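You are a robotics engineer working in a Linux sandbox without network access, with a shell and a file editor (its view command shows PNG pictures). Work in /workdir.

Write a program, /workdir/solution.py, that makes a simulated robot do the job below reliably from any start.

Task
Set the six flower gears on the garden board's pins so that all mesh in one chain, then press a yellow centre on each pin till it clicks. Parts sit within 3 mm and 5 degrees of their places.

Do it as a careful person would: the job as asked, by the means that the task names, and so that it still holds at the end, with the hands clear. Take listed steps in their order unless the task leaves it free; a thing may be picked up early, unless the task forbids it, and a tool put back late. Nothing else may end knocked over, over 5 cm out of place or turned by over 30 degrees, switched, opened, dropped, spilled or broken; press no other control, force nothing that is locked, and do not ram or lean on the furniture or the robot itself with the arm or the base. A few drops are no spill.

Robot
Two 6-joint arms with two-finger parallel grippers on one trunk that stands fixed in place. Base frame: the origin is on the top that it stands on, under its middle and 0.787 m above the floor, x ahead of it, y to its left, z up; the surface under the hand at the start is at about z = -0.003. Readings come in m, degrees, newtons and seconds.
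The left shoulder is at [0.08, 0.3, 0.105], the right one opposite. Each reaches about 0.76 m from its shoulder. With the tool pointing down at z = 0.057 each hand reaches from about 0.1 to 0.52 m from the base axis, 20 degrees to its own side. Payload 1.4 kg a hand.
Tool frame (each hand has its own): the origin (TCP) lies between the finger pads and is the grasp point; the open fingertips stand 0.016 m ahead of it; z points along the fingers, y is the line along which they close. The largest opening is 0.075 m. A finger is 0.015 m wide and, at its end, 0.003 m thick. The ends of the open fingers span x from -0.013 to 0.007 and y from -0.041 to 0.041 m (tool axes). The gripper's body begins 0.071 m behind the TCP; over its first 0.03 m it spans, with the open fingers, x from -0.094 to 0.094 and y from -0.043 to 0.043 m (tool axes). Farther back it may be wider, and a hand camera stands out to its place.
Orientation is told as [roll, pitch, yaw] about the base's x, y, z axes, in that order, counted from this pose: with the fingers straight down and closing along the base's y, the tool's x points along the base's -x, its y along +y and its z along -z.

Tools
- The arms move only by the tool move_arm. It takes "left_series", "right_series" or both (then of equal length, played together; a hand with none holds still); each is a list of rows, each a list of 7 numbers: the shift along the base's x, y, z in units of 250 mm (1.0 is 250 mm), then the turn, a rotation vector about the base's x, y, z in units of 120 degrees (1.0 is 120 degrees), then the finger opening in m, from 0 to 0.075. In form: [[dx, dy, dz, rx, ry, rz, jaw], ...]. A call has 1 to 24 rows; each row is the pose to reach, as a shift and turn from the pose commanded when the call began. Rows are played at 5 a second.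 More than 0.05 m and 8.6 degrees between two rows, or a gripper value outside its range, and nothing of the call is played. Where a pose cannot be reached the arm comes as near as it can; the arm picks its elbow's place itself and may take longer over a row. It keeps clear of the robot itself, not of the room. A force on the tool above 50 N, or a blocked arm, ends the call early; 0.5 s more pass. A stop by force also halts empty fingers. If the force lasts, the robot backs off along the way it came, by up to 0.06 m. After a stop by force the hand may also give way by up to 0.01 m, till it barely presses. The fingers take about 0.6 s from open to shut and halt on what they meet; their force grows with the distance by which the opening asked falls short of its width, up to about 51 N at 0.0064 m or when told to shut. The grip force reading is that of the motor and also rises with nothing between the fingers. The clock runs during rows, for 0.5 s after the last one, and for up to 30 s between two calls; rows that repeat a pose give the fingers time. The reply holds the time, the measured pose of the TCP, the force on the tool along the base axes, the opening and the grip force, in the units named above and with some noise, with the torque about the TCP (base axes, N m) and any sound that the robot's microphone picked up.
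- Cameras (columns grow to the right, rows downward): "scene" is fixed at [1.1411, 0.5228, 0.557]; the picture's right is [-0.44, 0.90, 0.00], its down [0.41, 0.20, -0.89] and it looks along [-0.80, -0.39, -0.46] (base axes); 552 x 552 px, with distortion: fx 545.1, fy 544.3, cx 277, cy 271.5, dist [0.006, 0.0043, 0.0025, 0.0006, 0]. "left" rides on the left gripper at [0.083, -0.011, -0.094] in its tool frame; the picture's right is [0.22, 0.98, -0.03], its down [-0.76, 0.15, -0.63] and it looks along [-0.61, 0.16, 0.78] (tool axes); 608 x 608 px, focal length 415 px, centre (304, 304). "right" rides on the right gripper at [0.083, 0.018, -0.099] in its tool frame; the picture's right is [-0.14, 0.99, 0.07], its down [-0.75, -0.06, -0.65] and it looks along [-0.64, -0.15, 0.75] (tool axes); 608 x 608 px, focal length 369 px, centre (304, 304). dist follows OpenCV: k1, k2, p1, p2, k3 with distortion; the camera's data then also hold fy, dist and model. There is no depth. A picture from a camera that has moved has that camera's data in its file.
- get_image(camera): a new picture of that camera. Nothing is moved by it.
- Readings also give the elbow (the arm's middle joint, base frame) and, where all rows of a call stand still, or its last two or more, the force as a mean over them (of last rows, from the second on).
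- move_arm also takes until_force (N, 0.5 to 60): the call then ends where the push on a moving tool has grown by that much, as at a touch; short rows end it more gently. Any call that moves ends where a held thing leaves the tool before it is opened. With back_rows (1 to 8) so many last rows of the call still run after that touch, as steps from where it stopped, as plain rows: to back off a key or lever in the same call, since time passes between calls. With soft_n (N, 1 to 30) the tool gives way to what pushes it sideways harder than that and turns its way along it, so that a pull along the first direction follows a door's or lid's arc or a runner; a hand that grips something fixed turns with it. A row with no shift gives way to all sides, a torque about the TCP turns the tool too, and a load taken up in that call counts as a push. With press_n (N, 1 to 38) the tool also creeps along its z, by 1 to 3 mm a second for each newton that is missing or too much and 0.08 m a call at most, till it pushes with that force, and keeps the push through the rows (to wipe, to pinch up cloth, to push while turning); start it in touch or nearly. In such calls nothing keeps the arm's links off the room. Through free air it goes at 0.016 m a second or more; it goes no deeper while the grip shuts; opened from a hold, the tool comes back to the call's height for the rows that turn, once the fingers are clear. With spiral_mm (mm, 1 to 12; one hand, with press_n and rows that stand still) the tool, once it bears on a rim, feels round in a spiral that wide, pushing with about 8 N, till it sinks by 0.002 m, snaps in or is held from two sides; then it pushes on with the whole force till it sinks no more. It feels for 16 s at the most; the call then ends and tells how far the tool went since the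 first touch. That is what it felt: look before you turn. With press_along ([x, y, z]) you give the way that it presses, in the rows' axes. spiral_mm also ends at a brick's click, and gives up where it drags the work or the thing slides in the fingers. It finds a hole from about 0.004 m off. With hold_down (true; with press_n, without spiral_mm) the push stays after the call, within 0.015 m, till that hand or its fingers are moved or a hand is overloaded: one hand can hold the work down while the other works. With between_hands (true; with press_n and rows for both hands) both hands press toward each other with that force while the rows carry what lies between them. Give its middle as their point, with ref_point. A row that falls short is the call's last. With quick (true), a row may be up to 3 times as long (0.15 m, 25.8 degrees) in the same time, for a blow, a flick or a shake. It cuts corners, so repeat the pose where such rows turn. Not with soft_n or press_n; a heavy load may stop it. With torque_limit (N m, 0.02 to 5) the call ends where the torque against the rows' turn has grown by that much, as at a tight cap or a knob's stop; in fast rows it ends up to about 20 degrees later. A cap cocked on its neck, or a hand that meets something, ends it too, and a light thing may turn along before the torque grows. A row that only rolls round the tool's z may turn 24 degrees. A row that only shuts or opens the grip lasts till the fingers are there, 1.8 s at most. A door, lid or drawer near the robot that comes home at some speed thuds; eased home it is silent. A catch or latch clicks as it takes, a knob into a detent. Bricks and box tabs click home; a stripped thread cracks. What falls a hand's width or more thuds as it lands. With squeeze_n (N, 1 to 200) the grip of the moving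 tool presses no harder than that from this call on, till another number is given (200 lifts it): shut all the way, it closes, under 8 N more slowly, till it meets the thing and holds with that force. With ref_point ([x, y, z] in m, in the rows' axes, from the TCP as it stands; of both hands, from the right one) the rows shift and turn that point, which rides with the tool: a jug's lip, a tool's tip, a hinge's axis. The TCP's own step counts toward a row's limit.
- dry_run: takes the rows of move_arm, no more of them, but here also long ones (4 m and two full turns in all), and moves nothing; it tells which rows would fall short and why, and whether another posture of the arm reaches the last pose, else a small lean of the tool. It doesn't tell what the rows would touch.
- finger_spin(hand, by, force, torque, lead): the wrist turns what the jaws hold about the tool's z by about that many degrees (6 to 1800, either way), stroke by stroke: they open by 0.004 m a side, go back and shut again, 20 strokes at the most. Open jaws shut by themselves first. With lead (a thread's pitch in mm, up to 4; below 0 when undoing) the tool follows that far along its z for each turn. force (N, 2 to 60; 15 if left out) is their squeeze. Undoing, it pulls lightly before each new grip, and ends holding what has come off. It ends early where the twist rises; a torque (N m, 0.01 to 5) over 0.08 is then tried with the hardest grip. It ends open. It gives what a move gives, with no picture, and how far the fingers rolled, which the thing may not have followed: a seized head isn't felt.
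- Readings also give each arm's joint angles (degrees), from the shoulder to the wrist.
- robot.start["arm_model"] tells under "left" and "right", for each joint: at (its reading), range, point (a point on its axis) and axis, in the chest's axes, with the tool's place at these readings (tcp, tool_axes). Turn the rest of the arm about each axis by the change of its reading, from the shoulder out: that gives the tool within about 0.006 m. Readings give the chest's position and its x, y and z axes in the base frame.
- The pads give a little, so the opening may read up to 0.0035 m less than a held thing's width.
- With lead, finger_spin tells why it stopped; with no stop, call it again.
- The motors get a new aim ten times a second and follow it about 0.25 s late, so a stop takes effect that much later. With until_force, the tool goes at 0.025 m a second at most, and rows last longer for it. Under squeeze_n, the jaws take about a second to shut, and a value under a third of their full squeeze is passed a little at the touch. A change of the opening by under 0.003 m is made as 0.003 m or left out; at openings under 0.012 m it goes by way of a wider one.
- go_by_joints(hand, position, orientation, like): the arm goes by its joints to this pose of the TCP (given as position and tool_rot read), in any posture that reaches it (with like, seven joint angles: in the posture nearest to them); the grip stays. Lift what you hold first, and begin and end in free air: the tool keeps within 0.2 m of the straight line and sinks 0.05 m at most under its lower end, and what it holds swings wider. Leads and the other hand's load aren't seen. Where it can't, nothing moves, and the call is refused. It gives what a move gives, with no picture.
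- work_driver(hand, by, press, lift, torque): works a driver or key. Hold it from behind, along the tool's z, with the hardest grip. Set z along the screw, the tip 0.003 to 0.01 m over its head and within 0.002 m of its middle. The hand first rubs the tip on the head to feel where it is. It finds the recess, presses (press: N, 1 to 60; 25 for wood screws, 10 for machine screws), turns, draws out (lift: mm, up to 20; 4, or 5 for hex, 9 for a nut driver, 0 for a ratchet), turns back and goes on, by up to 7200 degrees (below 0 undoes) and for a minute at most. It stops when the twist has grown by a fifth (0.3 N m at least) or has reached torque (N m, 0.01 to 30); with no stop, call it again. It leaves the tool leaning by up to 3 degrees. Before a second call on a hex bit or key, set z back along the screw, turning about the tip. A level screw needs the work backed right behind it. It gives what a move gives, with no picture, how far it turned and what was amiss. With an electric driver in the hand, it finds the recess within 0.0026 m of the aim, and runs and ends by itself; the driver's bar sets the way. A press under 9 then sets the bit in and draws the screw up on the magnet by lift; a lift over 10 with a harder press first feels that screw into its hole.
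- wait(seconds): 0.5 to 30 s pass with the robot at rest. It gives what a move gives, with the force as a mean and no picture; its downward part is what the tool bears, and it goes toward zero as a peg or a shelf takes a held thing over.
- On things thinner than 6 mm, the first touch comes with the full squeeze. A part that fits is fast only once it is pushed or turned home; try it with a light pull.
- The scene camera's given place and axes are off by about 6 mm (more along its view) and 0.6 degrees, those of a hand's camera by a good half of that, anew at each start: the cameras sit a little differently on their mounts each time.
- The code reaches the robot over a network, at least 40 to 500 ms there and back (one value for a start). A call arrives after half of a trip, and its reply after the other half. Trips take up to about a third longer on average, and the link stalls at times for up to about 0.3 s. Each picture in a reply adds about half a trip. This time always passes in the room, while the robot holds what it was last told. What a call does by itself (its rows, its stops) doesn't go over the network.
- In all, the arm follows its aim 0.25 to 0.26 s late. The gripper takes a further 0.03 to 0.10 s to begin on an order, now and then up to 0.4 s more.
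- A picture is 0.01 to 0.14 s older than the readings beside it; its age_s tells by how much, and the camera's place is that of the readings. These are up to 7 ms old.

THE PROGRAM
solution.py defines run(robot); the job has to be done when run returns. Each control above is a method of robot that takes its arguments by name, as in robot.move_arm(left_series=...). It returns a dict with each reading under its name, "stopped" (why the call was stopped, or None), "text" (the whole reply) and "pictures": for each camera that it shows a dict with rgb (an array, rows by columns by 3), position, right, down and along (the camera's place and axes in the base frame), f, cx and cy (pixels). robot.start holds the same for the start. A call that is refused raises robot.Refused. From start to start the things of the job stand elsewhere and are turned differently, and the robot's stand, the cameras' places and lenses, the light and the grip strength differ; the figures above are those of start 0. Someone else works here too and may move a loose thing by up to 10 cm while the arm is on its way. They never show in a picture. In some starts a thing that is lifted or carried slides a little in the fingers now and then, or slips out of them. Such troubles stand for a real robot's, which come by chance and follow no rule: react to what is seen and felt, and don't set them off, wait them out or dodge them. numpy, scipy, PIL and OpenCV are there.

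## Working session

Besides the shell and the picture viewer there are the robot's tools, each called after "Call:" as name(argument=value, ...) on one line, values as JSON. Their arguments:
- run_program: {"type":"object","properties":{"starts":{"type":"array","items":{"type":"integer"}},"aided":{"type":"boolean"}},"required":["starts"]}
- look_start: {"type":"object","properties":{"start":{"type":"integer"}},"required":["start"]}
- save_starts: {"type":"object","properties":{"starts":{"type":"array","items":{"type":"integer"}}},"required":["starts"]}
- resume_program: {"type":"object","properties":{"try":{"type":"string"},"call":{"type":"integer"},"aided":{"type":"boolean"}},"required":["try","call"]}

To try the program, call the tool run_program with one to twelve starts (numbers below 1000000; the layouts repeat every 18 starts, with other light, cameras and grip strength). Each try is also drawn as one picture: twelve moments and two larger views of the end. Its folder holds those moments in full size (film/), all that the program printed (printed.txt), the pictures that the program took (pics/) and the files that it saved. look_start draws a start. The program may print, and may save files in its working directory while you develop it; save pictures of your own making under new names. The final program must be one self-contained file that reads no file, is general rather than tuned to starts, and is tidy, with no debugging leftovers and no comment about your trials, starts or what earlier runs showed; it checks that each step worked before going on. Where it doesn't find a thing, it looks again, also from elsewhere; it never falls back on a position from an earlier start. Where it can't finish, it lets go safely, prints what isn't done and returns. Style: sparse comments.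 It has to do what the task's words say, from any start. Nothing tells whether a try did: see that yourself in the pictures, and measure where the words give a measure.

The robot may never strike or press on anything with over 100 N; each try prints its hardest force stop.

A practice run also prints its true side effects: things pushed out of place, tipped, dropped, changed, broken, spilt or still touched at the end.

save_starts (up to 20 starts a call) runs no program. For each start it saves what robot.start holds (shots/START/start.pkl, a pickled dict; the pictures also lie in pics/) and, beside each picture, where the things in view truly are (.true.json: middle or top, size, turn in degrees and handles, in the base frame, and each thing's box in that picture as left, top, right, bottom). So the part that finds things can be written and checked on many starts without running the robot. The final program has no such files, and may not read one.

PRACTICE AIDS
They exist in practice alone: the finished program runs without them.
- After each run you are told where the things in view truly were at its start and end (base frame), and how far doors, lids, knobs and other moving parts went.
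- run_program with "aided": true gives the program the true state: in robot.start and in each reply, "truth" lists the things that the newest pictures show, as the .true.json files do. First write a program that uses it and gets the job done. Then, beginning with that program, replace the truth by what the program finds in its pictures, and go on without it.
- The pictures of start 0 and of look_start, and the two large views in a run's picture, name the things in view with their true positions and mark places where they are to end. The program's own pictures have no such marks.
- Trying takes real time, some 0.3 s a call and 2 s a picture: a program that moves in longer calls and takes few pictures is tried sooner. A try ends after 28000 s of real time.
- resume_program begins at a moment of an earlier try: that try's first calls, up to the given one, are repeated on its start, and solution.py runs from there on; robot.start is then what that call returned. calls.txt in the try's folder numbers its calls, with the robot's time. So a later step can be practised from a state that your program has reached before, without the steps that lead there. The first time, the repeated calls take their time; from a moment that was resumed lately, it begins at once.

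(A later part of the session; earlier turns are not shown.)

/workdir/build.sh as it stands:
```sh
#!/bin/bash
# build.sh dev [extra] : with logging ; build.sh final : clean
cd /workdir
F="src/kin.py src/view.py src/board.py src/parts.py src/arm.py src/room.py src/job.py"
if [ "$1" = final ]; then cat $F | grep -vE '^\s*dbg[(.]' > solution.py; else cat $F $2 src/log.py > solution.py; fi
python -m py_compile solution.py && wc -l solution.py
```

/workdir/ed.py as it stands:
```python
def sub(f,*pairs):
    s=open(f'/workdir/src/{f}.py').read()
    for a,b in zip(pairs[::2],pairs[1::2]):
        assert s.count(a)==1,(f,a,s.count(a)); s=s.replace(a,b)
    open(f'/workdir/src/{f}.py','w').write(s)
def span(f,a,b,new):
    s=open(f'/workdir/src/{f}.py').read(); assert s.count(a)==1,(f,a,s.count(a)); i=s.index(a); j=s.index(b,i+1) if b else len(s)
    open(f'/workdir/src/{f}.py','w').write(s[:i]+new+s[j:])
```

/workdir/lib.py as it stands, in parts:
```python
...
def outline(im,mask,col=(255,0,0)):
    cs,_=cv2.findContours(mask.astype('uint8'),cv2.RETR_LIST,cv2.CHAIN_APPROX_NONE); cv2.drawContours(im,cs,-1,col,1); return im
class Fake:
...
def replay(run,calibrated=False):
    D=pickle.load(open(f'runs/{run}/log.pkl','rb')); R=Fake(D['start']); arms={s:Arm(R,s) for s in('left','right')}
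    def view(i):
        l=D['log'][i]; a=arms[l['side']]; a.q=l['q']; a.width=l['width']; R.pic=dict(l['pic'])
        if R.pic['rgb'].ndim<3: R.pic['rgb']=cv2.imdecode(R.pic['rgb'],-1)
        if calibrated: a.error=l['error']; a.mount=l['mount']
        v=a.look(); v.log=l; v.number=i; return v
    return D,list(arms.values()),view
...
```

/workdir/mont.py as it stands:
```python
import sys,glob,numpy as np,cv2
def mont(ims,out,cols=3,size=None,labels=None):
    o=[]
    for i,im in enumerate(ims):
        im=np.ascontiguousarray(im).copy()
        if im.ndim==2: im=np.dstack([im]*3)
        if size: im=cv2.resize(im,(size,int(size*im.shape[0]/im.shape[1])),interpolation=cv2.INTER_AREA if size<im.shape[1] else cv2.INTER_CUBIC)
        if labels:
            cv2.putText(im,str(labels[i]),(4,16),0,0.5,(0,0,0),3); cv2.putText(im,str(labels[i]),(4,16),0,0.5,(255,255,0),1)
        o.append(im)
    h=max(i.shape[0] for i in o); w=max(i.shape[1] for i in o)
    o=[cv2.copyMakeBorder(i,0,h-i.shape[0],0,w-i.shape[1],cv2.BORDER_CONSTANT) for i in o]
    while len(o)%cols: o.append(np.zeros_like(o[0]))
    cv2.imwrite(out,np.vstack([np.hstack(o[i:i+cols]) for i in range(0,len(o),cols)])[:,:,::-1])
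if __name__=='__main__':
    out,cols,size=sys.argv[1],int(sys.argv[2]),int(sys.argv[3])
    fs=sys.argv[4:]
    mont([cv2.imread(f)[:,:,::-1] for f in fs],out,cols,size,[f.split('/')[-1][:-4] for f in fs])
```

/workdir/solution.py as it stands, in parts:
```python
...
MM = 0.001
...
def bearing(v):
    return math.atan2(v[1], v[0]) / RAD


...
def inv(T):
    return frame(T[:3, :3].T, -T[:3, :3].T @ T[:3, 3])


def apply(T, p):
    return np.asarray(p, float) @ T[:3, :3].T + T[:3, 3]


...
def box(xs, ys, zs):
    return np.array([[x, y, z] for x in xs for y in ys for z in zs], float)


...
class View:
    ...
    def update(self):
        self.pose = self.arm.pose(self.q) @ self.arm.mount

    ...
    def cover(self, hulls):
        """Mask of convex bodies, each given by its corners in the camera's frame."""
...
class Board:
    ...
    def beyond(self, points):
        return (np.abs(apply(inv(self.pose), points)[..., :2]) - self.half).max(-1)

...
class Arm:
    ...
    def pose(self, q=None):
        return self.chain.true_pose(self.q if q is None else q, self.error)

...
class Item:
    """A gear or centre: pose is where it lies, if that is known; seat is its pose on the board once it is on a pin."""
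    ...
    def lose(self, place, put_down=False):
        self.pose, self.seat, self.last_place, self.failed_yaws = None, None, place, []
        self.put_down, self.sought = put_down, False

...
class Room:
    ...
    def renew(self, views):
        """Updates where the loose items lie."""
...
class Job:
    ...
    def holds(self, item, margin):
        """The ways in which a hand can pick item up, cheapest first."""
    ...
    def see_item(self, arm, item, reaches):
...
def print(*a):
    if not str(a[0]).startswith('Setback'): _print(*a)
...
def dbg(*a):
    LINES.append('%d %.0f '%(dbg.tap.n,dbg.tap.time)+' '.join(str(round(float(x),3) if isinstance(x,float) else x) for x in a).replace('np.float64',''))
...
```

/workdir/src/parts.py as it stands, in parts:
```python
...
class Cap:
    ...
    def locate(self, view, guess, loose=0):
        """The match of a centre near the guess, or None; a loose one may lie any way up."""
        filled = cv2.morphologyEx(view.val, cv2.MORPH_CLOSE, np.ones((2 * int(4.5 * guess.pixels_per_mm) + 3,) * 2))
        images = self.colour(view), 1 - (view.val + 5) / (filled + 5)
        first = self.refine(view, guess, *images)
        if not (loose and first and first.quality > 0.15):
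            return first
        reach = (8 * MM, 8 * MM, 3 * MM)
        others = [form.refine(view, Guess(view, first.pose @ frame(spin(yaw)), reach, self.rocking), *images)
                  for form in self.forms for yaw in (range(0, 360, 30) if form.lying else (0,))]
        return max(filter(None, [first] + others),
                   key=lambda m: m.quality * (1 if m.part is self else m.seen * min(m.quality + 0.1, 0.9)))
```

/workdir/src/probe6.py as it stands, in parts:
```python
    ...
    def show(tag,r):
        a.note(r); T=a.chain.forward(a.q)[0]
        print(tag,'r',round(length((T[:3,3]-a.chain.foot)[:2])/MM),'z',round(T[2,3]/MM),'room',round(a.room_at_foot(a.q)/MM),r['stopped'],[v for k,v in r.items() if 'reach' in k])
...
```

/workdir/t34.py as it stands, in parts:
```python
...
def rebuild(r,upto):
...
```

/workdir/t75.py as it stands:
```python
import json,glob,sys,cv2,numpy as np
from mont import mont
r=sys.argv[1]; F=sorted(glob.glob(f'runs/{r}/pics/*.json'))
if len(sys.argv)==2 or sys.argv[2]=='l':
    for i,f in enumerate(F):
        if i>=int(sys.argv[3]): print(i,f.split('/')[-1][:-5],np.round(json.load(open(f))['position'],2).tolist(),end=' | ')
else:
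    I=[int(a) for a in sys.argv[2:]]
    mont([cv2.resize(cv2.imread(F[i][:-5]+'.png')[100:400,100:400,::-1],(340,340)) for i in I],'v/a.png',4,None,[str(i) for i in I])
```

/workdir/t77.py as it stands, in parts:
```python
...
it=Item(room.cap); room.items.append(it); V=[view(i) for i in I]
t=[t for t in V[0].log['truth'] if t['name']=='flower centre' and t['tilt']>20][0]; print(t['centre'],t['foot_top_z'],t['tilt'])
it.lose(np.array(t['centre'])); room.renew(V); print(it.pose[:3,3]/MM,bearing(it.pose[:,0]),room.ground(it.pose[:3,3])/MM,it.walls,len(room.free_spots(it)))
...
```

```bash
cd /workdir && cp final_v2.py solution.py && cat > t80.py <<'E'
from t34 import *
dbg.note=lambda view,**k: view.log.update(k)
r=sys.argv[1]; near=int(sys.argv[2]); I=[int(a) for a in sys.argv[3:]]
job,v=rebuild(r,I[0]); room=job.room; D,arms,view=replay(r,True); b=room.board
for a in job.arms: a.error=[l for l in D['log'] if l['side']==a.side][-1]['error']
it=Item(room.cap); room.items.append(it); V=[view(i) for i in I]
T=[t for k in I for t in D['log'][k]['truth']]
t=[t for t in T if t['name']=='flower centre' and t['tilt']>20][0]; tb=[t for t in T if 'board' in t['name']][0]; print(t['centre'],t['turn'],t['tilt'],tb['centre'],tb['size'],b.pose[:3,3]/MM,b.half/MM)
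it.lose(np.array(t['centre'])); room.renew(V); show=lambda: print(it.pose[:3,3]/MM,round(bearing(it.pose[:,0])),'beyond',b.beyond(it.pose[:3,3])/MM,it.walls,[(h.text,round(h.cost)) for h in job.holds(it,0)][:6])
show(); w=view(near); job.see_item(w.arm,it,(16*MM,45*MM)); show()
im=w.smooth.astype('uint8').copy(); outline(im,w.cover([apply(inv(w.pose)@it.pose,it.part.skin)]))
outline(im,w.cover([apply(inv(w.pose)@b.pose,box(*[np.linspace(-h,h,9) for h in b.half],(0,)))]),(0,0,255)); mont([im[100:400,150:450]],'v/a.png',1,None,[''])
E
python t80.py 038_start189 142 138 139 140 141
```

```text
Traceback (most recent call last):
  File "/workdir/t80.py", line 8, in <module>
    t=[t for t in T if t['name']=='flower centre' and t['tilt']>20][0]; tb=[t for t in T if 'board' in t['name']][0]; print(t['centre'],t['turn'],t['tilt'],tb['centre'],tb['size'],b.pose[:3,3]/MM,b.half/MM)
                                                                                                                                        ~^^^^^^^^
KeyError: 'turn'
```

View /workdir/v/a.png

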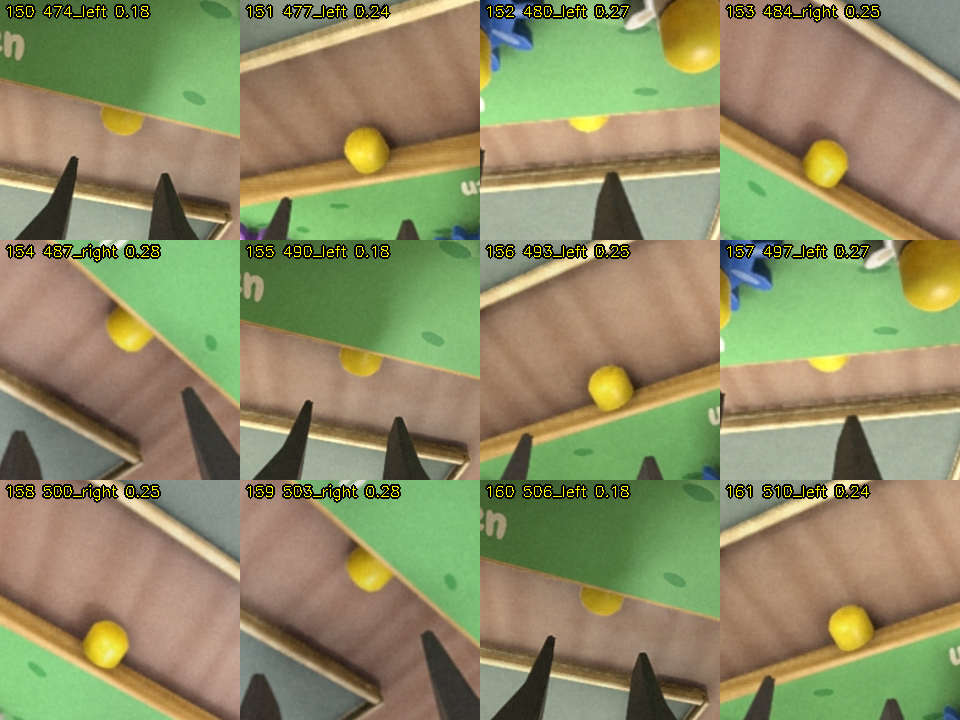

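```bash
cd /workdir && sed -i "s/t\['turn'\],//" t80.py && python t80.py 038_start189 142 138 139 140 141
```

```text
[0.408, 0.012, 0.007] 83 [0.432, 0.104, 0.027] [0.299, 0.17, 0.058] [432.87 104.17  19.78] [146.69  81.82]
found yellow centre [(0.73, 86)]
[407.46  10.82  -0.95] -98 beyond 14.678132861731196 [80] [(('left', 0, -58, 2), 35), (('left', 5, -58, 1), 43), (('left', 10, -58, 0), 51), (('left', 15, -58, 0), 58), (('left', 0, -60, 3), 63), (('left', 0, -60, 3), 64)]Traceback (most recent call last):
  File "/workdir/t80.py", line 10, in <module>
    show(); w=view(near); job.see_item(w.arm,it,(16*MM,45*MM)); show()
                          ~~~~~~~~~~~~^^^^^^^^^^^^^^^^^^^^^^^^
  File "src/job.py", line 182, in see_item
    dbg('see', view.number, match and (match.part.turn, round(match.quality, 2), ((match.pose - item.pose)[:3, 3] / MM).round(1).tolist(), round((match.pose[2, 3] - self.room.table) / MM, 1), round(slant(match.pose), 1), part.walls(whole, match.pose)))
               ^^^^^^^^^^^
AttributeError: 'View' object has no attribute 'number'
```

```bash
cd /workdir && sed -i "s/w=view(near); /w=view(near); w.arm.look=lambda: w; /" t80.py && python t80.py 038_start189 142 138 139 140 141
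```

```text
[0.408, 0.012, 0.007] 83 [0.432, 0.104, 0.027] [0.299, 0.17, 0.058] [432.87 104.17  19.78] [146.69  81.82]
found yellow centre [(0.73, 86)]
[407.46  10.82  -0.95] -98 beyond 14.678132861731196 [80] [(('left', 0, -58, 2), 35), (('left', 5, -58, 1), 43), (('left', 10, -58, 0), 51), (('left', 15, -58, 0), 58), (('left', 0, -60, 3), 63), (('left', 0, -60, 3), 64)]
see 142 (86, np.float64(0.76), [0.6, 6.3, -2.5], np.float64(1.7), 0.2, [])
[408.07  17.17  -3.42] 83 beyond 8.331347689279609 [] []
```

View /workdir/v/a.png

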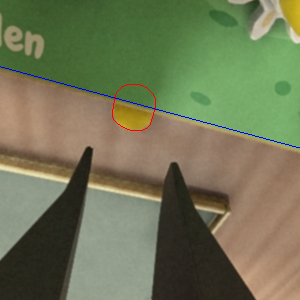

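```bash
cd /workdir && python - <<'E'
from ed import *
sub('parts',"""        return max(filter(None, [first] + others),
                   key=lambda m: m.quality * (1 if m.part is self else m.seen * min(m.quality + 0.1, 0.9)))""",
"""
        def trust(match):
            return 1 if match is first else match.seen * (1 if match.part is self else min(match.quality + 0.1, 0.9))

        return max(filter(None, [first] + others), key=lambda match: match.quality * trust(match))""")
E
sed -i "s/\[:6\])/[:3],[(h.text,round(h.cost)) for h in job.holds(it,0) if h.arm.side=='right'][:5])/" t80.py; python t80.py 038_start189 142 138 139 140 141; grep -n "FINGER_SECTIONS =" -A1 src/view.py
```

```text
[0.408, 0.012, 0.007] 83 [0.432, 0.104, 0.027] [0.299, 0.17, 0.058] [432.87 104.17  19.78] [146.69  81.82]
found yellow centre [(0.73, 86)]
[407.46  10.82  -0.95] -98 beyond 14.678132861731196 [80] [(('left', 0, -58, 2), 35), (('left', 5, -58, 1), 43), (('left', 10, -58, 0), 51)] [(('right', 20, 40, -2), 64), (('right', 25, 40, -1), 67), (('right', 30, 40, 0), 70), (('right', 35, 40, 1), 73), (('right', 40, 40, 1), 75)]
see 142 (86, np.float64(0.46), [-0.0, 1.7, -1.9], np.float64(2.3), 0.3, [])
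[407.42  12.56  -2.85] -98 beyond 12.978024236342367 [] [(('left', 0, -58, 0), 40), (('left', 5, -58, 0), 48), (('left', 10, -58, -1), 56)] [(('right', 30, 40, -2), 75), (('right', 35, 40, -1), 78), (('right', 40, 40, 0), 80), (('right', 45, 40, 0), 85), (('right', 40, 30, -1), 111)]
106:FINGER_SECTIONS = [(16.5, -7, 5.5, 3), (-16, -35, 6, 9), (-50, -60, 9, 27), (-75, -68, 10, 26)]
107-
```

```bash
cd /workdir && ./build.sh final && cp solution.py final_v3.py && rm -rf src_old10 && cp -r src src_old10; awk 'length>120' solution.py; grep -nE "dbg|traceback|pickle|truth|open\(" solution.py; diff final_v2.py final_v3.py; grep -n "#" solution.py | cut -c1-140
```

```text
2096 solution.py
991,992c991,995
<         return max(filter(None, [first] + others),
<                    key=lambda m: m.quality * (1 if m.part is self else m.seen * min(m.quality + 0.1, 0.9)))
---
> 
>         def trust(match):
>             return 1 if match is first else match.seen * (1 if match.part is self else min(match.quality + 0.1, 0.9))
> 
>         return max(filter(None, [first] + others), key=lambda match: match.quality * trust(match))
27:# ---------------------------------------------------------------- geometry
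132:    # Joint offsets (degrees), sag (degrees per N m), the foot's shift and tilt, and the gripper's seat on the wrist.
199:# ---------------------------------------------------------------- pictures
299:# ---------------------------------------------------------------- the gripper in its own camera
342:# ---------------------------------------------------------------- the board
344:# Sizes are those of a set whose gears have a module of 5 mm; the set's scale is measured.
688:# ---------------------------------------------------------------- gears and centres
699:# The tilts at which a fallen centre comes to rest, and by how much one grip tips it back.
954:                # The chamfer round the open end is a strong edge too, but the colour goes on beyond it.
998:# ---------------------------------------------------------------- the arms
1230:# ---------------------------------------------------------------- what is on the table
1474:            # Only changes from sight to sight count sideways, so a board that was moved makes one outlier.
1476:            # In its first posture a tool lies within a few millimetres of where it is read.
1626:# ---------------------------------------------------------------- the job
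1671:    # planning
1713:        # An upside-down centre can be tipped either way about the line along which the fingers close.
1793:    # looking
1821:        # A centre's outline between the fingers tells neither its distance nor its tilt.
1885:    # handling
```

Call:
run_program(starts=[197,198,199,200,201,202,203,204,205,206,207,208])

```text
start 197: the program ran to its end; ended at 724 s after 338 calls; force stops 0; side effects: none; picture: runs/039_start197/film.png
truly, at the start (base frame, m): garden board middle [0.377, 0.067, 0.021], turned 16.0 degrees; red flower gear middle [0.315, 0.42, 0.014], turned 145.0 degrees; blue flower gear middle [0.376, -0.146, 0.011], turned 115.0 degrees; orange flower gear middle [0.389, -0.297, 0.007], turned -10.0 degrees; white flower gear middle [0.36, 0.312, 0.007], turned -54.0 degrees; pink flower gear middle [0.209, 0.471, 0.011], turned -146.0 degrees; purple flower gear middle [0.274, -0.304, 0.007], turned 101.0 degrees; flower centre middle [0.244, 0.343, 0.005], turned -15.0 degrees; flower centre middle [0.211, 0.311, 0.005], turned -176.0 degrees; flower centre middle [0.293, 0.326, 0.005], turned -133.0 degrees; flower centre middle [0.26, -0.207, 0.005], turned -70.0 degrees; flower centre middle [0.287, -0.168, 0.005], turned -3.0 degrees; flower centre middle [0.242, -0.172, 0.005], turned -142.0 degrees; activity tray middle [0.321, -0.248, -0.002], turned -84.0 degrees; activity tray middle [0.269, 0.383, -0.002], turned -83.0 degrees; folded pyjama top middle [0.511, 0.268, -0.163]
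truly, at the end (base frame, m): garden board middle [0.377, 0.067, 0.021], turned 16.0 degrees; red flower gear middle [0.272, 0.069, 0.034], turned 88.0 degrees; blue flower gear middle [0.333, 0.042, 0.028], turned 138.0 degrees; orange flower gear middle [0.363, 0.089, 0.028], turned 36.0 degrees; white flower gear middle [0.408, 0.064, 0.028], turned -15.0 degrees; pink flower gear middle [0.439, 0.102, 0.028], turned 131.0 degrees; purple flower gear middle [0.489, 0.061, 0.028], turned 148.0 degrees; flower centre middle [0.363, 0.089, 0.048], turned -76.0 degrees; flower centre middle [0.489, 0.061, 0.048], turned 109.0 degrees; flower centre middle [0.439, 0.102, 0.048], turned -160.0 degrees; flower centre middle [0.408, 0.064, 0.048], turned -58.0 degrees; flower centre middle [0.272, 0.069, 0.048], turned 45.0 degrees; flower centre middle [0.333, 0.041, 0.048], turned -97.0 degrees; activity tray middle [0.269, 0.383, -0.002], turned -83.0 degrees; activity tray middle [0.321, -0.248, -0.002], turned -84.0 degrees; purple pyjama top middle [0.485, -0.589, -0.006], its own corners (two of the hem, then the upper outer ends) [[0.206, -0.436, -0.006], [0.246, -0.799, -0.005], [0.641, -0.848, -0.005], [0.581, -0.303, -0.005]], the middle of its top edge [0.707, -0.565, -0.006], 100% lying open
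Setback: the yellow centre isn't where it was.

start 198: the program ran to its end; ended at 710 s after 349 calls; force stops 0; side effects: none; picture: runs/039_start198/film.png
truly, at the start (base frame, m): garden board middle [0.441, 0.056, 0.025], turned -7.0 degrees; red flower gear middle [0.512, 0.434, 0.018], turned -70.0 degrees; blue flower gear middle [0.408, -0.178, 0.015], turned 124.0 degrees; orange flower gear middle [0.366, -0.317, 0.012], turned -30.0 degrees; white flower gear middle [0.534, 0.325, 0.012], turned 171.0 degrees; pink flower gear middle [0.426, 0.392, 0.012], turned -128.0 degrees; purple flower gear middle [0.26, -0.286, 0.012], turned 81.0 degrees; flower centre middle [0.474, 0.529, 0.005], turned -89.0 degrees; flower centre middle [0.552, 0.186, 0.005], turned 139.0 degrees; flower centre middle [0.489, 0.334, 0.01], turned 9.0 degrees; flower centre middle [0.328, -0.185, 0.01], turned -51.0 degrees; flower centre middle [0.283, -0.151, 0.01], turned 174.0 degrees; flower centre middle [0.255, -0.207, 0.01], turned -47.0 degrees; activity tray middle [0.32, -0.252, 0.002], turned -104.0 degrees; activity tray middle [0.486, 0.375, 0.002], turned -86.0 degrees; sequins tin middle [0.262, 0.574, 0.054], turned -4.0 degrees
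truly, at the end (base frame, m): garden board middle [0.441, 0.056, 0.025], turned -7.0 degrees; red flower gear middle [0.353, 0.094, 0.038], turned -43.0 degrees; blue flower gear middle [0.395, 0.051, 0.032], turned 151.0 degrees; orange flower gear middle [0.437, 0.08, 0.032], turned -19.0 degrees; white flower gear middle [0.466, 0.044, 0.032], turned -164.0 degrees; pink flower gear middle [0.504, 0.065, 0.032], turned 165.0 degrees; purple flower gear middle [0.532, 0.013, 0.032], turned 159.0 degrees; flower centre middle [0.353, 0.095, 0.051], turned -156.0 degrees; flower centre middle [0.436, 0.08, 0.051], turned 118.0 degrees; flower centre middle [0.504, 0.065, 0.051], turned -26.0 degrees; flower centre middle [0.465, 0.044, 0.051], turned -27.0 degrees; flower centre middle [0.395, 0.051, 0.051], turned 139.0 degrees; flower centre middle [0.532, 0.014, 0.051], turned -13.0 degrees; sequins tin middle [0.262, 0.574, 0.054], turned -4.0 degrees; activity tray middle [0.32, -0.252, 0.002], turned -104.0 degrees; activity tray middle [0.486, 0.375, 0.002], turned -86.0 degrees

start 199: the program ran to its end; ended at 575 s after 351 calls; force stops 0; side effects: none; picture: runs/039_start199/film.png
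truly, at the start (base frame, m): garden board middle [0.462, 0.067, 0.024], turned -1.0 degrees; red flower gear middle [0.448, 0.444, 0.017], turned -26.0 degrees; blue flower gear middle [0.531, -0.078, 0.006], turned 12.0 degrees; orange flower gear middle [0.433, -0.286, 0.011], turned -19.0 degrees; white flower gear middle [0.424, 0.306, 0.011], turned -62.0 degrees; pink flower gear middle [0.361, 0.443, 0.011], turned -35.0 degrees; purple flower gear middle [0.32, -0.275, 0.011], turned 92.0 degrees; flower centre middle [0.427, 0.356, 0.009], turned -151.0 degrees; flower centre middle [0.342, 0.556, 0.005], turned 120.0 degrees; flower centre middle [0.324, 0.344, 0.009], turned -165.0 degrees; flower centre middle [0.361, -0.221, 0.009], turned 71.0 degrees; flower centre middle [0.379, -0.168, 0.009], turned -50.0 degrees; flower centre middle [0.334, -0.13, 0.009], turned 173.0 degrees; activity tray middle [0.374, -0.228, 0.002], turned -93.0 degrees; activity tray middle [0.394, 0.387, 0.002], turned -90.0 degrees; toothpaste tube middle [0.198, 0.149, 0.067], turned -132.0 degrees
truly, at the end (base frame, m): garden board middle [0.462, 0.067, 0.024], turned -1.0 degrees; red flower gear middle [0.372, 0.097, 0.036], turned -29.0 degrees; blue flower gear middle [0.418, 0.057, 0.03], turned 29.0 degrees; orange flower gear middle [0.456, 0.09, 0.03], turned 67.0 degrees; white flower gear middle [0.488, 0.057, 0.03], turned -58.0 degrees; pink flower gear middle [0.525, 0.081, 0.03], turned -96.0 degrees; purple flower gear middle [0.557, 0.033, 0.03], turned 117.0 degrees; flower centre middle [0.456, 0.09, 0.049], turned 172.0 degrees; flower centre middle [0.372, 0.097, 0.049], turned 41.0 degrees; flower centre middle [0.524, 0.082, 0.049],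 turned 165.0 degrees; flower centre middle [0.417, 0.057, 0.049], turned 98.0 degrees; flower centre middle [0.488, 0.057, 0.049], turned -20.0 degrees; flower centre middle [0.556, 0.034, 0.049], turned 107.0 degrees; activity tray middle [0.394, 0.387, 0.002], turned -90.0 degrees; activity tray middle [0.373, -0.227, 0.002], turned -93.0 degrees; toothpaste tube middle [0.198, 0.149, 0.067], turned -132.0 degrees

start 200: the program ran to its end; ended at 503 s after 319 calls; force stops 0; side effects: none; picture: runs/039_start200/film.png
truly, at the start (base frame, m): garden board middle [0.25, 0.193, 0.026], turned -92.0 degrees; red flower gear middle [0.342, 0.527, 0.018], turned 104.0 degrees; blue flower gear middle [0.323, -0.05, 0.014], turned 125.0 degrees; orange flower gear middle [0.333, -0.199, 0.011], turned -17.0 degrees; white flower gear middle [0.366, 0.439, 0.011], turned 72.0 degrees; pink flower gear middle [0.239, 0.52, 0.011], turned -91.0 degrees; purple flower gear middle [0.217, -0.192, 0.011], turned 94.0 degrees; flower centre middle [0.249, 0.443, 0.009], turned -177.0 degrees; flower centre middle [0.222, 0.661, 0.004], turned 164.0 degrees; flower centre middle [0.177, 0.429, 0.009], turned 136.0 degrees; flower centre middle [0.429, 0.108, 0.004], turned 111.0 degrees; flower centre middle [0.324, -0.122, 0.009], turned 118.0 degrees; flower centre middle [0.182, -0.115, 0.009], turned 96.0 degrees; activity tray middle [0.284, 0.491, 0.001], turned -92.0 degrees; activity tray middle [0.27, -0.142, 0.001], turned -91.0 degrees; purple pyjama top middle [0.397, -0.513, -0.003], its own corners (two of the hem, then the upper outer ends) [[0.14, -0.328, -0.003], [0.136, -0.692, -0.002], [0.521, -0.789, -0.002], [0.527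, -0.24, -0.002]], the middle of its top edge [0.621, -0.515, -0.003], 100% lying open
truly, at the end (base frame, m): garden board middle [0.25, 0.192, 0.026], turned -92.0 degrees; red flower gear middle [0.285, 0.294, 0.039], turned 4.0 degrees; blue flower gear middle [0.24, 0.243, 0.033], turned 173.0 degrees; orange flower gear middle [0.277, 0.2, 0.033], turned 20.0 degrees; white flower gear middle [0.239, 0.164, 0.033], turned 11.0 degrees; pink flower gear middle [0.266, 0.122, 0.033], turned -139.0 degrees; purple flower gear middle [0.211, 0.087, 0.033], turned 143.0 degrees; flower centre middle [0.277, 0.199, 0.054], turned 122.0 degrees; flower centre middle [0.285, 0.294, 0.054], turned 103.0 degrees; flower centre middle [0.239, 0.164, 0.054], turned 89.0 degrees; flower centre middle [0.24, 0.243, 0.054], turned 123.0 degrees; flower centre middle [0.211, 0.086, 0.054], turned 146.0 degrees; flower centre middle [0.266, 0.122, 0.054], turned 123.0 degrees; activity tray middle [0.284, 0.491, 0.001], turned -92.0 degrees; purple pyjama top middle [0.397, -0.513, -0.003], its own corners (two of the hem, then the upper outer ends) [[0.14, -0.328, -0.003], [0.136, -0.692, -0.002], [0.521, -0.789, -0.002], [0.527, -0.24, -0.002]], the middle of its top edge [0.621, -0.515, -0.003], 100% lying open; activity tray middle [0.27, -0.141, 0.001], turned -91.0 degrees

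start 201: the program ran to its end; ended at 702 s after 380 calls; force stops 0; side effects: none; picture: runs/039_start201/film.png
truly, at the start (base frame, m): garden board middle [0.39, 0.228, 0.021], turned 8.0 degrees; red flower gear middle [0.381, 0.547, 0.014], turned 162.0 degrees; blue flower gear middle [0.28, 0.513, 0.008], turned 87.0 degrees; orange flower gear middle [0.409, -0.225, 0.008], turned -15.0 degrees; white flower gear middle [0.373, 0.442, 0.008], turned -32.0 degrees; pink flower gear middle [0.405, -0.1, 0.008], turned -73.0 degrees; purple flower gear middle [0.289, -0.222, 0.008], turned 96.0 degrees; flower centre middle [0.454, 0.412, 0.006], turned -58.0 degrees; flower centre middle [0.285, 0.405, 0.006], turned 54.0 degrees; flower centre middle [0.306, 0.447, 0.006], turned -17.0 degrees; flower centre middle [0.327, -0.121, 0.006], turned 106.0 degrees; flower centre middle [0.328, -0.013, 0.002], turned -95.0 degrees; flower centre middle [0.289, -0.162, 0.006], turned 62.0 degrees; activity tray middle [0.333, 0.475, -0.001], turned -81.0 degrees; seeds tin middle [0.074, 0.496, 0.051], turned 172.0 degrees; activity tray middle [0.343, -0.169, -0.001], turned -89.0 degrees
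truly, at the end (base frame, m): garden board middle [0.372, 0.233, 0.021], turned 9.0 degrees; red flower gear middle [0.275, 0.246, 0.033], turned 128.0 degrees; blue flower gear middle [0.329, 0.214, 0.027], turned 23.0 degrees; orange flower gear middle [0.361, 0.255, 0.027], turned 0.0 degrees; white flower gear middle [0.4, 0.227, 0.027], turned -22.0 degrees; pink flower gear middle [0.432, 0.258, 0.027], turned -39.0 degrees; purple flower gear middle [0.474, 0.217, 0.027], turned 142.0 degrees; flower centre middle [0.432, 0.259, 0.046], turned -78.0 degrees; flower centre middle [0.329, 0.214, 0.046], turned 18.0 degrees; flower centre middle [0.474, 0.216, 0.046], turned -53.0 degrees; flower centre middle [0.361, 0.255, 0.046], turned 162.0 degrees; flower centre middle [0.275, 0.245, 0.046], turned -71.0 degrees; flower centre middle [0.4, 0.227, 0.046], turned 119.0 degrees; activity tray middle [0.333, 0.475, -0.001], turned -81.0 degrees; seeds tin middle [0.074, 0.496, 0.051], turned 172.0 degrees; model tower middle [0.565, 0.485, 0.079], turned 58.0 degrees
Setback: the orange gear doesn't go down its pin.
Setback: the red gear isn't where it was.

start 202: the program ran to its end; ended at 545 s after 337 calls; force stops 0; side effects: none; picture: runs/039_start202/film.png
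truly, at the start (base frame, m): garden board middle [0.296, -0.028, 0.021], turned 79.0 degrees; red flower gear middle [0.21, -0.362, 0.014], turned -153.0 degrees; blue flower gear middle [0.3, 0.234, 0.007], turned -119.0 degrees; orange flower gear middle [0.353, 0.348, 0.007], turned 150.0 degrees; white flower gear middle [0.208, -0.228, 0.007], turned 89.0 degrees; pink flower gear middle [0.305, -0.332, 0.007], turned -149.0 degrees; purple flower gear middle [0.462, 0.315, 0.007], turned -99.0 degrees; flower centre middle [0.229, -0.473, 0.0], turned -124.0 degrees; flower centre middle [0.297, -0.271, 0.005], turned -64.0 degrees; flower centre middle [0.351, -0.289, 0.005], turned 101.0 degrees; flower centre middle [0.403, 0.264, 0.005], turned 36.0 degrees; flower centre middle [0.36, 0.191, 0.005], turned 150.0 degrees; flower centre middle [0.448, 0.185, 0.005], turned 138.0 degrees; activity tray middle [0.4, 0.28, -0.002], turned 76.0 degrees; activity tray middle [0.255, -0.329, -0.002], turned 77.0 degrees; model tower middle [0.643, 0.426, 0.077], turned -131.0 degrees
truly, at the end (base frame, m): garden board middle [0.296, -0.028, 0.021], turned 79.0 degrees; red flower gear middle [0.246, -0.124, 0.033], turned -145.0 degrees; blue flower gear middle [0.298, -0.08, 0.027], turned -152.0 degrees; orange flower gear middle [0.268, -0.031, 0.027], turned 124.0 degrees; white flower gear middle [0.311, -0.001, 0.027], turned -168.0 degrees; pink flower gear middle [0.291, 0.045, 0.027], turned -73.0 degrees; purple flower gear middle [0.351, 0.072, 0.027], turned -144.0 degrees; flower centre middle [0.245, -0.124, 0.047], turned -28.0 degrees; flower centre middle [0.268, -0.03, 0.047], turned -16.0 degrees; flower centre middle [0.298, -0.08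, 0.047], turned 136.0 degrees; flower centre middle [0.291, 0.045, 0.047], turned -3.0 degrees; flower centre middle [0.351, 0.073, 0.047], turned -146.0 degrees; flower centre middle [0.312, 0.0, 0.047], turned 98.0 degrees; activity tray middle [0.255, -0.329, -0.002], turned 77.0 degrees; activity tray middle [0.399, 0.28, -0.002], turned 76.0 degrees; purple pyjama top middle [0.363, 0.657, -0.006], its own corners (two of the hem, then the upper outer ends) [[0.57, 0.417, -0.006], [0.66, 0.77, -0.005], [0.307, 0.954, -0.005], [0.173, 0.422, -0.005]], the middle of its top edge [0.146, 0.712, -0.006], 100% lying open

start 203: the program ran to its end; ended at 502 s after 325 calls; force stops 0; side effects: none; picture: runs/039_start203/film.png
truly, at the start (base frame, m): garden board middle [0.245, 0.297, 0.023], turned -70.0 degrees; red flower gear middle [0.203, 0.671, 0.017], turned -113.0 degrees; blue flower gear middle [0.331, 0.031, 0.011], turned 132.0 degrees; orange flower gear middle [0.105, 0.628, 0.011], turned -118.0 degrees; white flower gear middle [0.259, 0.573, 0.011], turned 178.0 degrees; pink flower gear middle [0.38, -0.045, 0.011], turned 39.0 degrees; purple flower gear middle [0.28, -0.093, 0.011], turned 159.0 degrees; flower centre middle [0.172, 0.578, 0.009], turned -144.0 degrees; flower centre middle [0.132, 0.572, 0.009], turned 84.0 degrees; flower centre middle [0.245, 0.513, 0.009], turned -47.0 degrees; flower centre middle [0.285, 0.002, 0.009], turned -17.0 degrees; flower centre middle [0.25, 0.027, 0.009], turned 26.0 degrees; flower centre middle [0.236, -0.002, 0.009], turned 6.0 degrees; purple pyjama top middle [0.519, -0.381, -0.002], its own corners (two of the hem, then the upper outer ends) [[0.227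, -0.258, -0.002], [0.305, -0.615, -0.001], [0.702, -0.622, -0.001], [0.585, -0.086, -0.001]], the middle of its top edge [0.738, -0.333, -0.002], 100% lying open; activity tray middle [0.307, -0.026, 0.002], turned -77.0 degrees; activity tray middle [0.181, 0.607, 0.002], turned -84.0 degrees
truly, at the end (base frame, m): garden board middle [0.245, 0.297, 0.023], turned -70.0 degrees; red flower gear middle [0.239, 0.403, 0.036], turned -153.0 degrees; blue flower gear middle [0.216, 0.34, 0.03], turned 158.0 degrees; orange flower gear middle [0.267, 0.312, 0.03], turned -169.0 degrees; white flower gear middle [0.245, 0.266, 0.03], turned 121.0 degrees; pink flower gear middle [0.285, 0.238, 0.03], turned 113.0 degrees; purple flower gear middle [0.248, 0.185, 0.03], turned -171.0 degrees; flower centre middle [0.267, 0.313, 0.048], turned 146.0 degrees; flower centre middle [0.239, 0.402, 0.048], turned -114.0 degrees; flower centre middle [0.216, 0.339, 0.048], turned 58.0 degrees; purple pyjama top middle [0.519, -0.381, -0.002], its own corners (two of the hem, then the upper outer ends) [[0.227, -0.258, -0.002], [0.305, -0.615, -0.001], [0.702, -0.622, -0.001], [0.585, -0.086, -0.001]], the middle of its top edge [0.738, -0.333, -0.002], 100% lying open; activity tray middle [0.181, 0.607, 0.002], turned -84.0 degrees

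start 204: the program ran to its end; ended at 736 s after 385 calls; force stops 0; side effects: none; picture: runs/039_start204/film.png
truly, at the start (base frame, m): garden board middle [0.46, -0.055, 0.02], turned -177.0 degrees; red flower gear middle [0.414, 0.358, 0.018], turned -151.0 degrees; blue flower gear middle [0.395, -0.314, 0.006], turned -11.0 degrees; orange flower gear middle [0.394, -0.421, 0.006], turned -20.0 degrees; white flower gear middle [0.479, 0.242, 0.012], turned -146.0 degrees; pink flower gear middle [0.277, 0.311, 0.006], turned -111.0 degrees; purple flower gear middle [0.289, -0.41, 0.006], turned 91.0 degrees; flower centre middle [0.331, 0.228, 0.004], turned 130.0 degrees; flower centre middle [0.294, 0.176, 0.004], turned 137.0 degrees; flower centre middle [0.298, 0.215, 0.004], turned -73.0 degrees; flower centre middle [0.327, -0.321, 0.004], turned -32.0 degrees; flower centre middle [0.468, -0.329, -0.001], turned 150.0 degrees; flower centre middle [0.272, -0.321, 0.004], turned -51.0 degrees; activity tray middle [0.357, 0.278, -0.003], turned -69.0 degrees; activity tray middle [0.339, -0.367, -0.003], turned -94.0 degrees; folded pyjama top middle [0.62, 0.132, -0.181]
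truly, at the end (base frame, m): garden board middle [0.46, -0.055, 0.02], turned -177.0 degrees; red flower gear middle [0.564, -0.081, 0.034], turned 116.0 degrees; blue flower gear middle [0.51, -0.041, 0.027], turned 23.0 degrees; orange flower gear middle [0.469, -0.081, 0.027], turned 19.0 degrees; white flower gear middle [0.43, -0.046, 0.027], turned 160.0 degrees; pink flower gear middle [0.39, -0.077, 0.027], turned -165.0 degrees; purple flower gear middle [0.351, -0.025, 0.027], turned 166.0 degrees; flower centre middle [0.351, -0.025, 0.048], turned 103.0 degrees; flower centre middle [0.43, -0.046, 0.048], turned 81.0 degrees; flower centre middle [0.51, -0.04, 0.048], turned -85.0 degrees; flower centre middle [0.391, -0.077, 0.048], turned 1.0 degrees; flower centre middle [0.564, -0.081, 0.048], turned -177.0 degrees; flower centre middle [0.469, -0.081, 0.048], turned -18.0 degrees; activity tray middle [0.338, -0.367, -0.003], turned -93.0 degrees; activity tray middle [0.357, 0.279, -0.003], turned -69.0 degrees; purple pyjama top middle [0.484, -0.718, -0.007], its own corners (two of the hem, then the upper outer ends) [[0.227, -0.532, -0.008], [0.222, -0.896, -0.007], [0.607, -0.994, -0.007], [0.615, -0.445, -0.007]], the middle of its top edge [0.708, -0.721, -0.008], 100% lying open
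Setback: the red gear isn't where it was.

start 205: the program ran to its end; ended at 690 s after 338 calls; force stops 0; side effects: none; picture: runs/039_start205/film.png
truly, at the start (base frame, m): garden board middle [0.386, 0.062, 0.026], turned 7.0 degrees; red flower gear middle [0.303, 0.47, 0.019], turned -71.0 degrees; blue flower gear middle [0.381, -0.143, 0.013], turned 81.0 degrees; orange flower gear middle [0.416, -0.217, 0.013], turned 10.0 degrees; white flower gear middle [0.315, 0.344, 0.013], turned 12.0 degrees; pink flower gear middle [0.185, 0.432, 0.013], turned -68.0 degrees; purple flower gear middle [0.301, -0.292, 0.013], turned -62.0 degrees; flower centre middle [0.168, 0.37, 0.011], turned -179.0 degrees; flower centre middle [0.265, 0.325, 0.011], turned 119.0 degrees; flower centre middle [0.192, 0.34, 0.011], turned 11.0 degrees; flower centre middle [0.338, -0.208, 0.011], turned -28.0 degrees; flower centre middle [0.325, -0.143, 0.011], turned 149.0 degrees; flower centre middle [0.266, -0.199, 0.011], turned -46.0 degrees; activity tray middle [0.345, -0.233, 0.004], turned -81.0 degrees; seeds tin middle [0.559, 0.398, 0.055], turned 20.0 degrees; activity tray middle [0.254, 0.412, 0.004], turned -82.0 degrees
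truly, at the end (base frame, m): garden board middle [0.386, 0.062, 0.026], turned 7.0 degrees; red flower gear middle [0.292, 0.079, 0.038], turned 160.0 degrees; blue flower gear middle [0.342, 0.045, 0.032], turned 107.0 degrees; orange flower gear middle [0.376, 0.084, 0.032], turned 15.0 degrees; white flower gear middle [0.413, 0.055, 0.032], turned 39.0 degrees; pink flower gear middle [0.447, 0.085, 0.032], turned 174.0 degrees; purple flower gear middle [0.486, 0.041, 0.032], turned -30.0 degrees; flower centre middle [0.377, 0.084, 0.05], turned 68.0 degrees; flower centre middle [0.447, 0.085, 0.05], turned 77.0 degrees; flower centre middle [0.414, 0.055, 0.05], turned 15.0 degrees; flower centre middle [0.342, 0.045, 0.05], turned 9.0 degrees; flower centre middle [0.291, 0.079, 0.05], turned -176.0 degrees; flower centre middle [0.486, 0.041, 0.05], turned -40.0 degrees; activity tray middle [0.253, 0.412, 0.004], turned -82.0 degrees; model tower middle [0.499, 0.544, 0.083], turned -9.0 degrees; activity tray middle [0.347, -0.233, 0.004], turned -81.0 degrees

start 206: the program ran to its end; ended at 695 s after 351 calls; force stops 0; side effects: none; picture: runs/039_start206/film.png
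truly, at the start (base frame, m): garden board middle [0.457, 0.129, 0.025], turned 173.0 degrees; red flower gear middle [0.594, 0.526, 0.019], turned -140.0 degrees; blue flower gear middle [0.471, -0.135, 0.012], turned 23.0 degrees; orange flower gear middle [0.428, -0.244, 0.012], turned -25.0 degrees; white flower gear middle [0.576, 0.432, 0.012], turned 131.0 degrees; pink flower gear middle [0.45, 0.533, 0.012], turned -178.0 degrees; purple flower gear middle [0.307, -0.22, 0.012], turned 86.0 degrees; flower centre middle [0.494, 0.387, 0.011], turned 28.0 degrees; flower centre middle [0.531, 0.362, 0.011], turned -38.0 degrees; flower centre middle [0.474, 0.433, 0.011], turned 155.0 degrees; flower centre middle [0.414, -0.127, 0.011], turned -43.0 degrees; flower centre middle [0.406, -0.072, 0.011], turned 38.0 degrees; flower centre middle [0.317, -0.16, 0.011], turned -140.0 degrees; activity tray middle [0.37, -0.175, 0.004], turned -99.0 degrees; activity tray middle [0.511, 0.458, 0.004], turned -99.0 degrees; shampoo bottle middle [0.224, 0.122, 0.083], turned -28.0 degrees
truly, at the end (base frame, m): garden board middle [0.457, 0.129, 0.025], turned 173.0 degrees; red flower gear middle [0.547, 0.089, 0.037], turned 175.0 degrees; blue flower gear middle [0.504, 0.135, 0.031], turned 50.0 degrees; orange flower gear middle [0.461, 0.104, 0.031], turned 39.0 degrees; white flower gear middle [0.431, 0.142, 0.031], turned 150.0 degrees; pink flower gear middle [0.391, 0.121, 0.031], turned 119.0 degrees; purple flower gear middle [0.362, 0.173, 0.031], turned 130.0 degrees; flower centre middle [0.431, 0.142, 0.05], turned -11.0 degrees; flower centre middle [0.548, 0.089, 0.05], turned -75.0 degrees; flower centre middle [0.505, 0.135, 0.05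], turned 115.0 degrees; flower centre middle [0.391, 0.12, 0.05], turned -23.0 degrees; flower centre middle [0.362, 0.174, 0.05], turned 105.0 degrees; flower centre middle [0.461, 0.104, 0.05], turned -101.0 degrees; purple pyjama top middle [0.436, -0.559, 0.0], its own corners (two of the hem, then the upper outer ends) [[0.216, -0.331, -0.001], [0.147, -0.69, 0.0], [0.509, -0.853, 0.0], [0.613, -0.314, 0.0]], the middle of its top edge [0.656, -0.602, -0.001], 100% lying open; paint bottle middle [0.274, 0.682, 0.073], turned -171.0 degrees; activity tray middle [0.511, 0.458, 0.004], turned -99.0 degrees
Setback: the blue gear isn't where it was.

start 207: the program ran to its end; ended at 590 s after 349 calls; force stops 0; side effects: none; picture: runs/039_start207/film.png
truly, at the start (base frame, m): garden board middle [0.432, 0.104, 0.027], turned -11.0 degrees; red flower gear middle [0.445, 0.47, 0.02], turned 163.0 degrees; blue flower gear middle [0.311, 0.542, 0.013], turned -59.0 degrees; orange flower gear middle [0.386, -0.223, 0.013], turned -27.0 degrees; white flower gear middle [0.416, 0.363, 0.013], turned -122.0 degrees; pink flower gear middle [0.412, -0.108, 0.013], turned -125.0 degrees; purple flower gear middle [0.293, -0.188, 0.013], turned 150.0 degrees; flower centre middle [0.348, 0.428, 0.011], turned -37.0 degrees; flower centre middle [0.273, 0.409, 0.011], turned 53.0 degrees; flower centre middle [0.269, 0.473, 0.011], turned 30.0 degrees; flower centre middle [0.304, -0.127, 0.011], turned -168.0 degrees; flower centre middle [0.345, -0.149, 0.011], turned 140.0 degrees; flower centre middle [0.334, -0.086, 0.011], turned -123.0 degrees; activity tray middle [0.336, -0.158, 0.004], turned -101.0 degrees; activity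 tray middle [0.366, 0.461, 0.004], turned -104.0 degrees; purple pyjama top middle [0.456, -0.54, 0.0], its own corners (two of the hem, then the upper outer ends) [[0.202, -0.35, -0.001], [0.191, -0.714, 0.0], [0.574, -0.818, 0.0], [0.591, -0.269, 0.0]], the middle of its top edge [0.68, -0.547, -0.001], 100% lying open
truly, at the end (base frame, m): garden board middle [0.432, 0.104, 0.027], turned -11.0 degrees; red flower gear middle [0.343, 0.152, 0.04], turned 129.0 degrees; blue flower gear middle [0.383, 0.101, 0.033], turned -70.0 degrees; orange flower gear middle [0.43, 0.13, 0.033], turned 39.0 degrees; white flower gear middle [0.458, 0.088, 0.033], turned -132.0 degrees; pink flower gear middle [0.501, 0.106, 0.033], turned -92.0 degrees; purple flower gear middle [0.526, 0.049, 0.033], turned 147.0 degrees; flower centre middle [0.43, 0.13, 0.053], turned -79.0 degrees; flower centre middle [0.501, 0.107, 0.053], turned -5.0 degrees; flower centre middle [0.458, 0.088, 0.053], turned 20.0 degrees; flower centre middle [0.383, 0.102, 0.053], turned 142.0 degrees; flower centre middle [0.526, 0.05, 0.053], turned 171.0 degrees; flower centre middle [0.342, 0.152, 0.053], turned -91.0 degrees; activity tray middle [0.366, 0.461, 0.004], turned -104.0 degrees; seeds tin middle [0.15, 0.57, 0.054], turned 67.0 degrees; purple pyjama top middle [0.456, -0.54, 0.0], its own corners (two of the hem, then the upper outer ends) [[0.202, -0.35, -0.001], [0.191, -0.714, 0.0], [0.574, -0.818, 0.0], [0.591, -0.269, 0.0]], the middle of its top edge [0.68, -0.547, -0.001], 100% lying open
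Setback: the left hand was stopped: stopped in row 6 (left hand): the held thing left the tool; the commanded pose is now the measured one.
The purple gear has slipped out of the fingers.
Setback: the yellow centre isn't where it was.

start 208: the program ran to its end; ended at 564 s after 347 calls; force stops 0; side effects: none; picture: runs/039_start208/film.png
truly, at the start (base frame, m): garden board middle [0.449, 0.168, 0.023], turned -171.0 degrees; red flower gear middle [0.269, -0.2, 0.016], turned -58.0 degrees; blue flower gear middle [0.381, -0.091, 0.01], turned -3.0 degrees; orange flower gear middle [0.381, -0.206, 0.01], turned 17.0 degrees; white flower gear middle [0.479, 0.328, 0.014], turned 110.0 degrees; pink flower gear middle [0.358, 0.526, 0.01], turned 130.0 degrees; purple flower gear middle [0.482, 0.476, 0.01], turned 85.0 degrees; flower centre middle [0.351, 0.429, 0.008], turned 97.0 degrees; flower centre middle [0.422, 0.389, 0.008], turned -27.0 degrees; flower centre middle [0.299, 0.385, 0.008], turned 116.0 degrees; flower centre middle [0.344, -0.136, 0.008], turned 157.0 degrees; flower centre middle [0.258, -0.127, 0.008], turned 150.0 degrees; flower centre middle [0.253, -0.048, 0.008], turned 160.0 degrees; activity tray middle [0.423, 0.448, 0.0], turned -103.0 degrees; activity tray middle [0.318, -0.164, 0.0], turned -98.0 degrees; purple pyjama top middle [0.381, -0.576, -0.003], its own corners (two of the hem, then the upper outer ends) [[0.156, -0.352, -0.004], [0.094, -0.711, -0.003], [0.46, -0.868, -0.003], [0.553, -0.327, -0.003]], the middle of its top edge [0.602, -0.614, -0.004], 100% lying open
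truly, at the end (base frame, m): garden board middle [0.449, 0.168, 0.023], turned -171.0 degrees; red flower gear middle [0.549, 0.155, 0.036], turned -10.0 degrees; blue flower gear middle [0.494, 0.187, 0.029], turned 63.0 degrees; orange flower gear middle [0.461, 0.145, 0.029], turned 57.0 degrees; white flower gear middle [0.42, 0.173, 0.029], turned 118.0 degrees; pink flower gear middle [0.388, 0.141, 0.029], turned 72.0 degrees; purple flower gear middle [0.345, 0.184, 0.029], turned 42.0 degrees; flower centre middle [0.345, 0.185, 0.049], turned 47.0 degrees; flower centre middle [0.461, 0.145, 0.049], turned -64.0 degrees; flower centre middle [0.494, 0.187, 0.049], turned 112.0 degrees; flower centre middle [0.549, 0.155, 0.049], turned -163.0 degrees; flower centre middle [0.388, 0.141, 0.049], turned -170.0 degrees; flower centre middle [0.421, 0.173, 0.049], turned -117.0 degrees; activity tray middle [0.423, 0.448, 0.0], turned -103.0 degrees; purple pyjama top middle [0.381, -0.576, -0.003], its own corners (two of the hem, then the upper outer ends) [[0.156, -0.352, -0.004], [0.094, -0.711, -0.003], [0.46, -0.868, -0.003], [0.553, -0.327, -0.003]], the middle of its top edge [0.602, -0.614, -0.004], 100% lying open; activity tray middle [0.318, -0.164, 0.0], turned -98.0 degrees
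Setback: the white gear isn't where it was.
```

```bash
cd /workdir && cmp solution.py final_v3.py; python - <<'E'
import glob,cv2,numpy as np
F=sorted(glob.glob('runs/039_start203/pics/*.png'))
print(F[-16],F[-10],F[-3])
cv2.imwrite('v/b.png',np.hstack([cv2.resize(cv2.imread(f),(420,420)) for f in (F[-15],F[-9],sorted(glob.glob('runs/039_start203/film/*.png'))[-1])]))
E
python t75.py 039_start201 l 52 | cut -c1-1500
```

```text
runs/039_start203/pics/307_left.png runs/039_start203/pics/329_left.png runs/039_start203/pics/353_left.png
52 147_left [0.3, 0.39, 0.15] | 53 152_left [0.3, 0.39, 0.14] | 54 155_left [0.36, 0.15, 0.19] | 55 157_left [0.36, 0.15, 0.17] | 56 159_left [0.36, 0.15, 0.16] | 57 161_left [0.36, 0.15, 0.14] | 58 166_left [0.35, 0.15, 0.17] | 59 168_left [0.29, -0.1, 0.09] | 60 170_left [0.3, -0.12, 0.08] | 61 175_left [0.31, -0.13, 0.08] | 62 178_left [0.24, 0.26, 0.11] | 63 181_left [0.24, 0.26, 0.1] | 64 183_left [0.24, 0.26, 0.09] | 65 185_left [0.25, 0.26, 0.08] | 66 189_left [0.25, 0.26, 0.08] | 67 194_left [0.24, 0.26, 0.07] | 68 199_left [0.29, 0.08, 0.24] | 69 203_left [0.32, 0.43, 0.24] | 70 205_left [0.26, 0.25, 0.19] | 71 207_left [0.27, 0.25, 0.16] | 72 213_left [0.27, 0.25, 0.17] | 73 215_left [0.29, 0.26, 0.18] | 74 217_left [0.27, 0.26, 0.17] | 75 219_left [0.27, 0.26, 0.15] | 76 221_left [0.27, 0.26, 0.14] | 77 226_left [0.27, 0.26, 0.17] | 78 228_left [0.22, 0.44, 0.18] | 79 230_left [0.23, 0.44, 0.15] | 80 234_left [0.23, 0.44, 0.14] | 81 236_left [0.24, 0.22, 0.18] | 82 239_left [0.24, 0.22, 0.18] | 83 241_left [0.24, 0.22, 0.16] | 84 243_left [0.24, 0.22, 0.14] | 85 247_left [0.24, 0.22, 0.17] | 86 249_left [0.31, 0.49, 0.17] | 87 253_left [0.45, 0.38, 0.21] | 88 256_left [0.22, 0.64, 0.21] | 89 258_left [0.21, 0.48, 0.17] | 90 260_left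 [0.21, 0.48, 0.15] | 91 265_left [0.21, 0.48, 0.14] | 92 267_left [0.19, 0.25, 0.18] | 93 269_left [0.18, 0.25, 0.18] | 94 271_left [0.19, 0.25, 0.17] | 95 273_left [0.19, 0.25, 0.16] | 96 275_left [0.18, 0.25, 0.14] | 97 280_left [0.18
```

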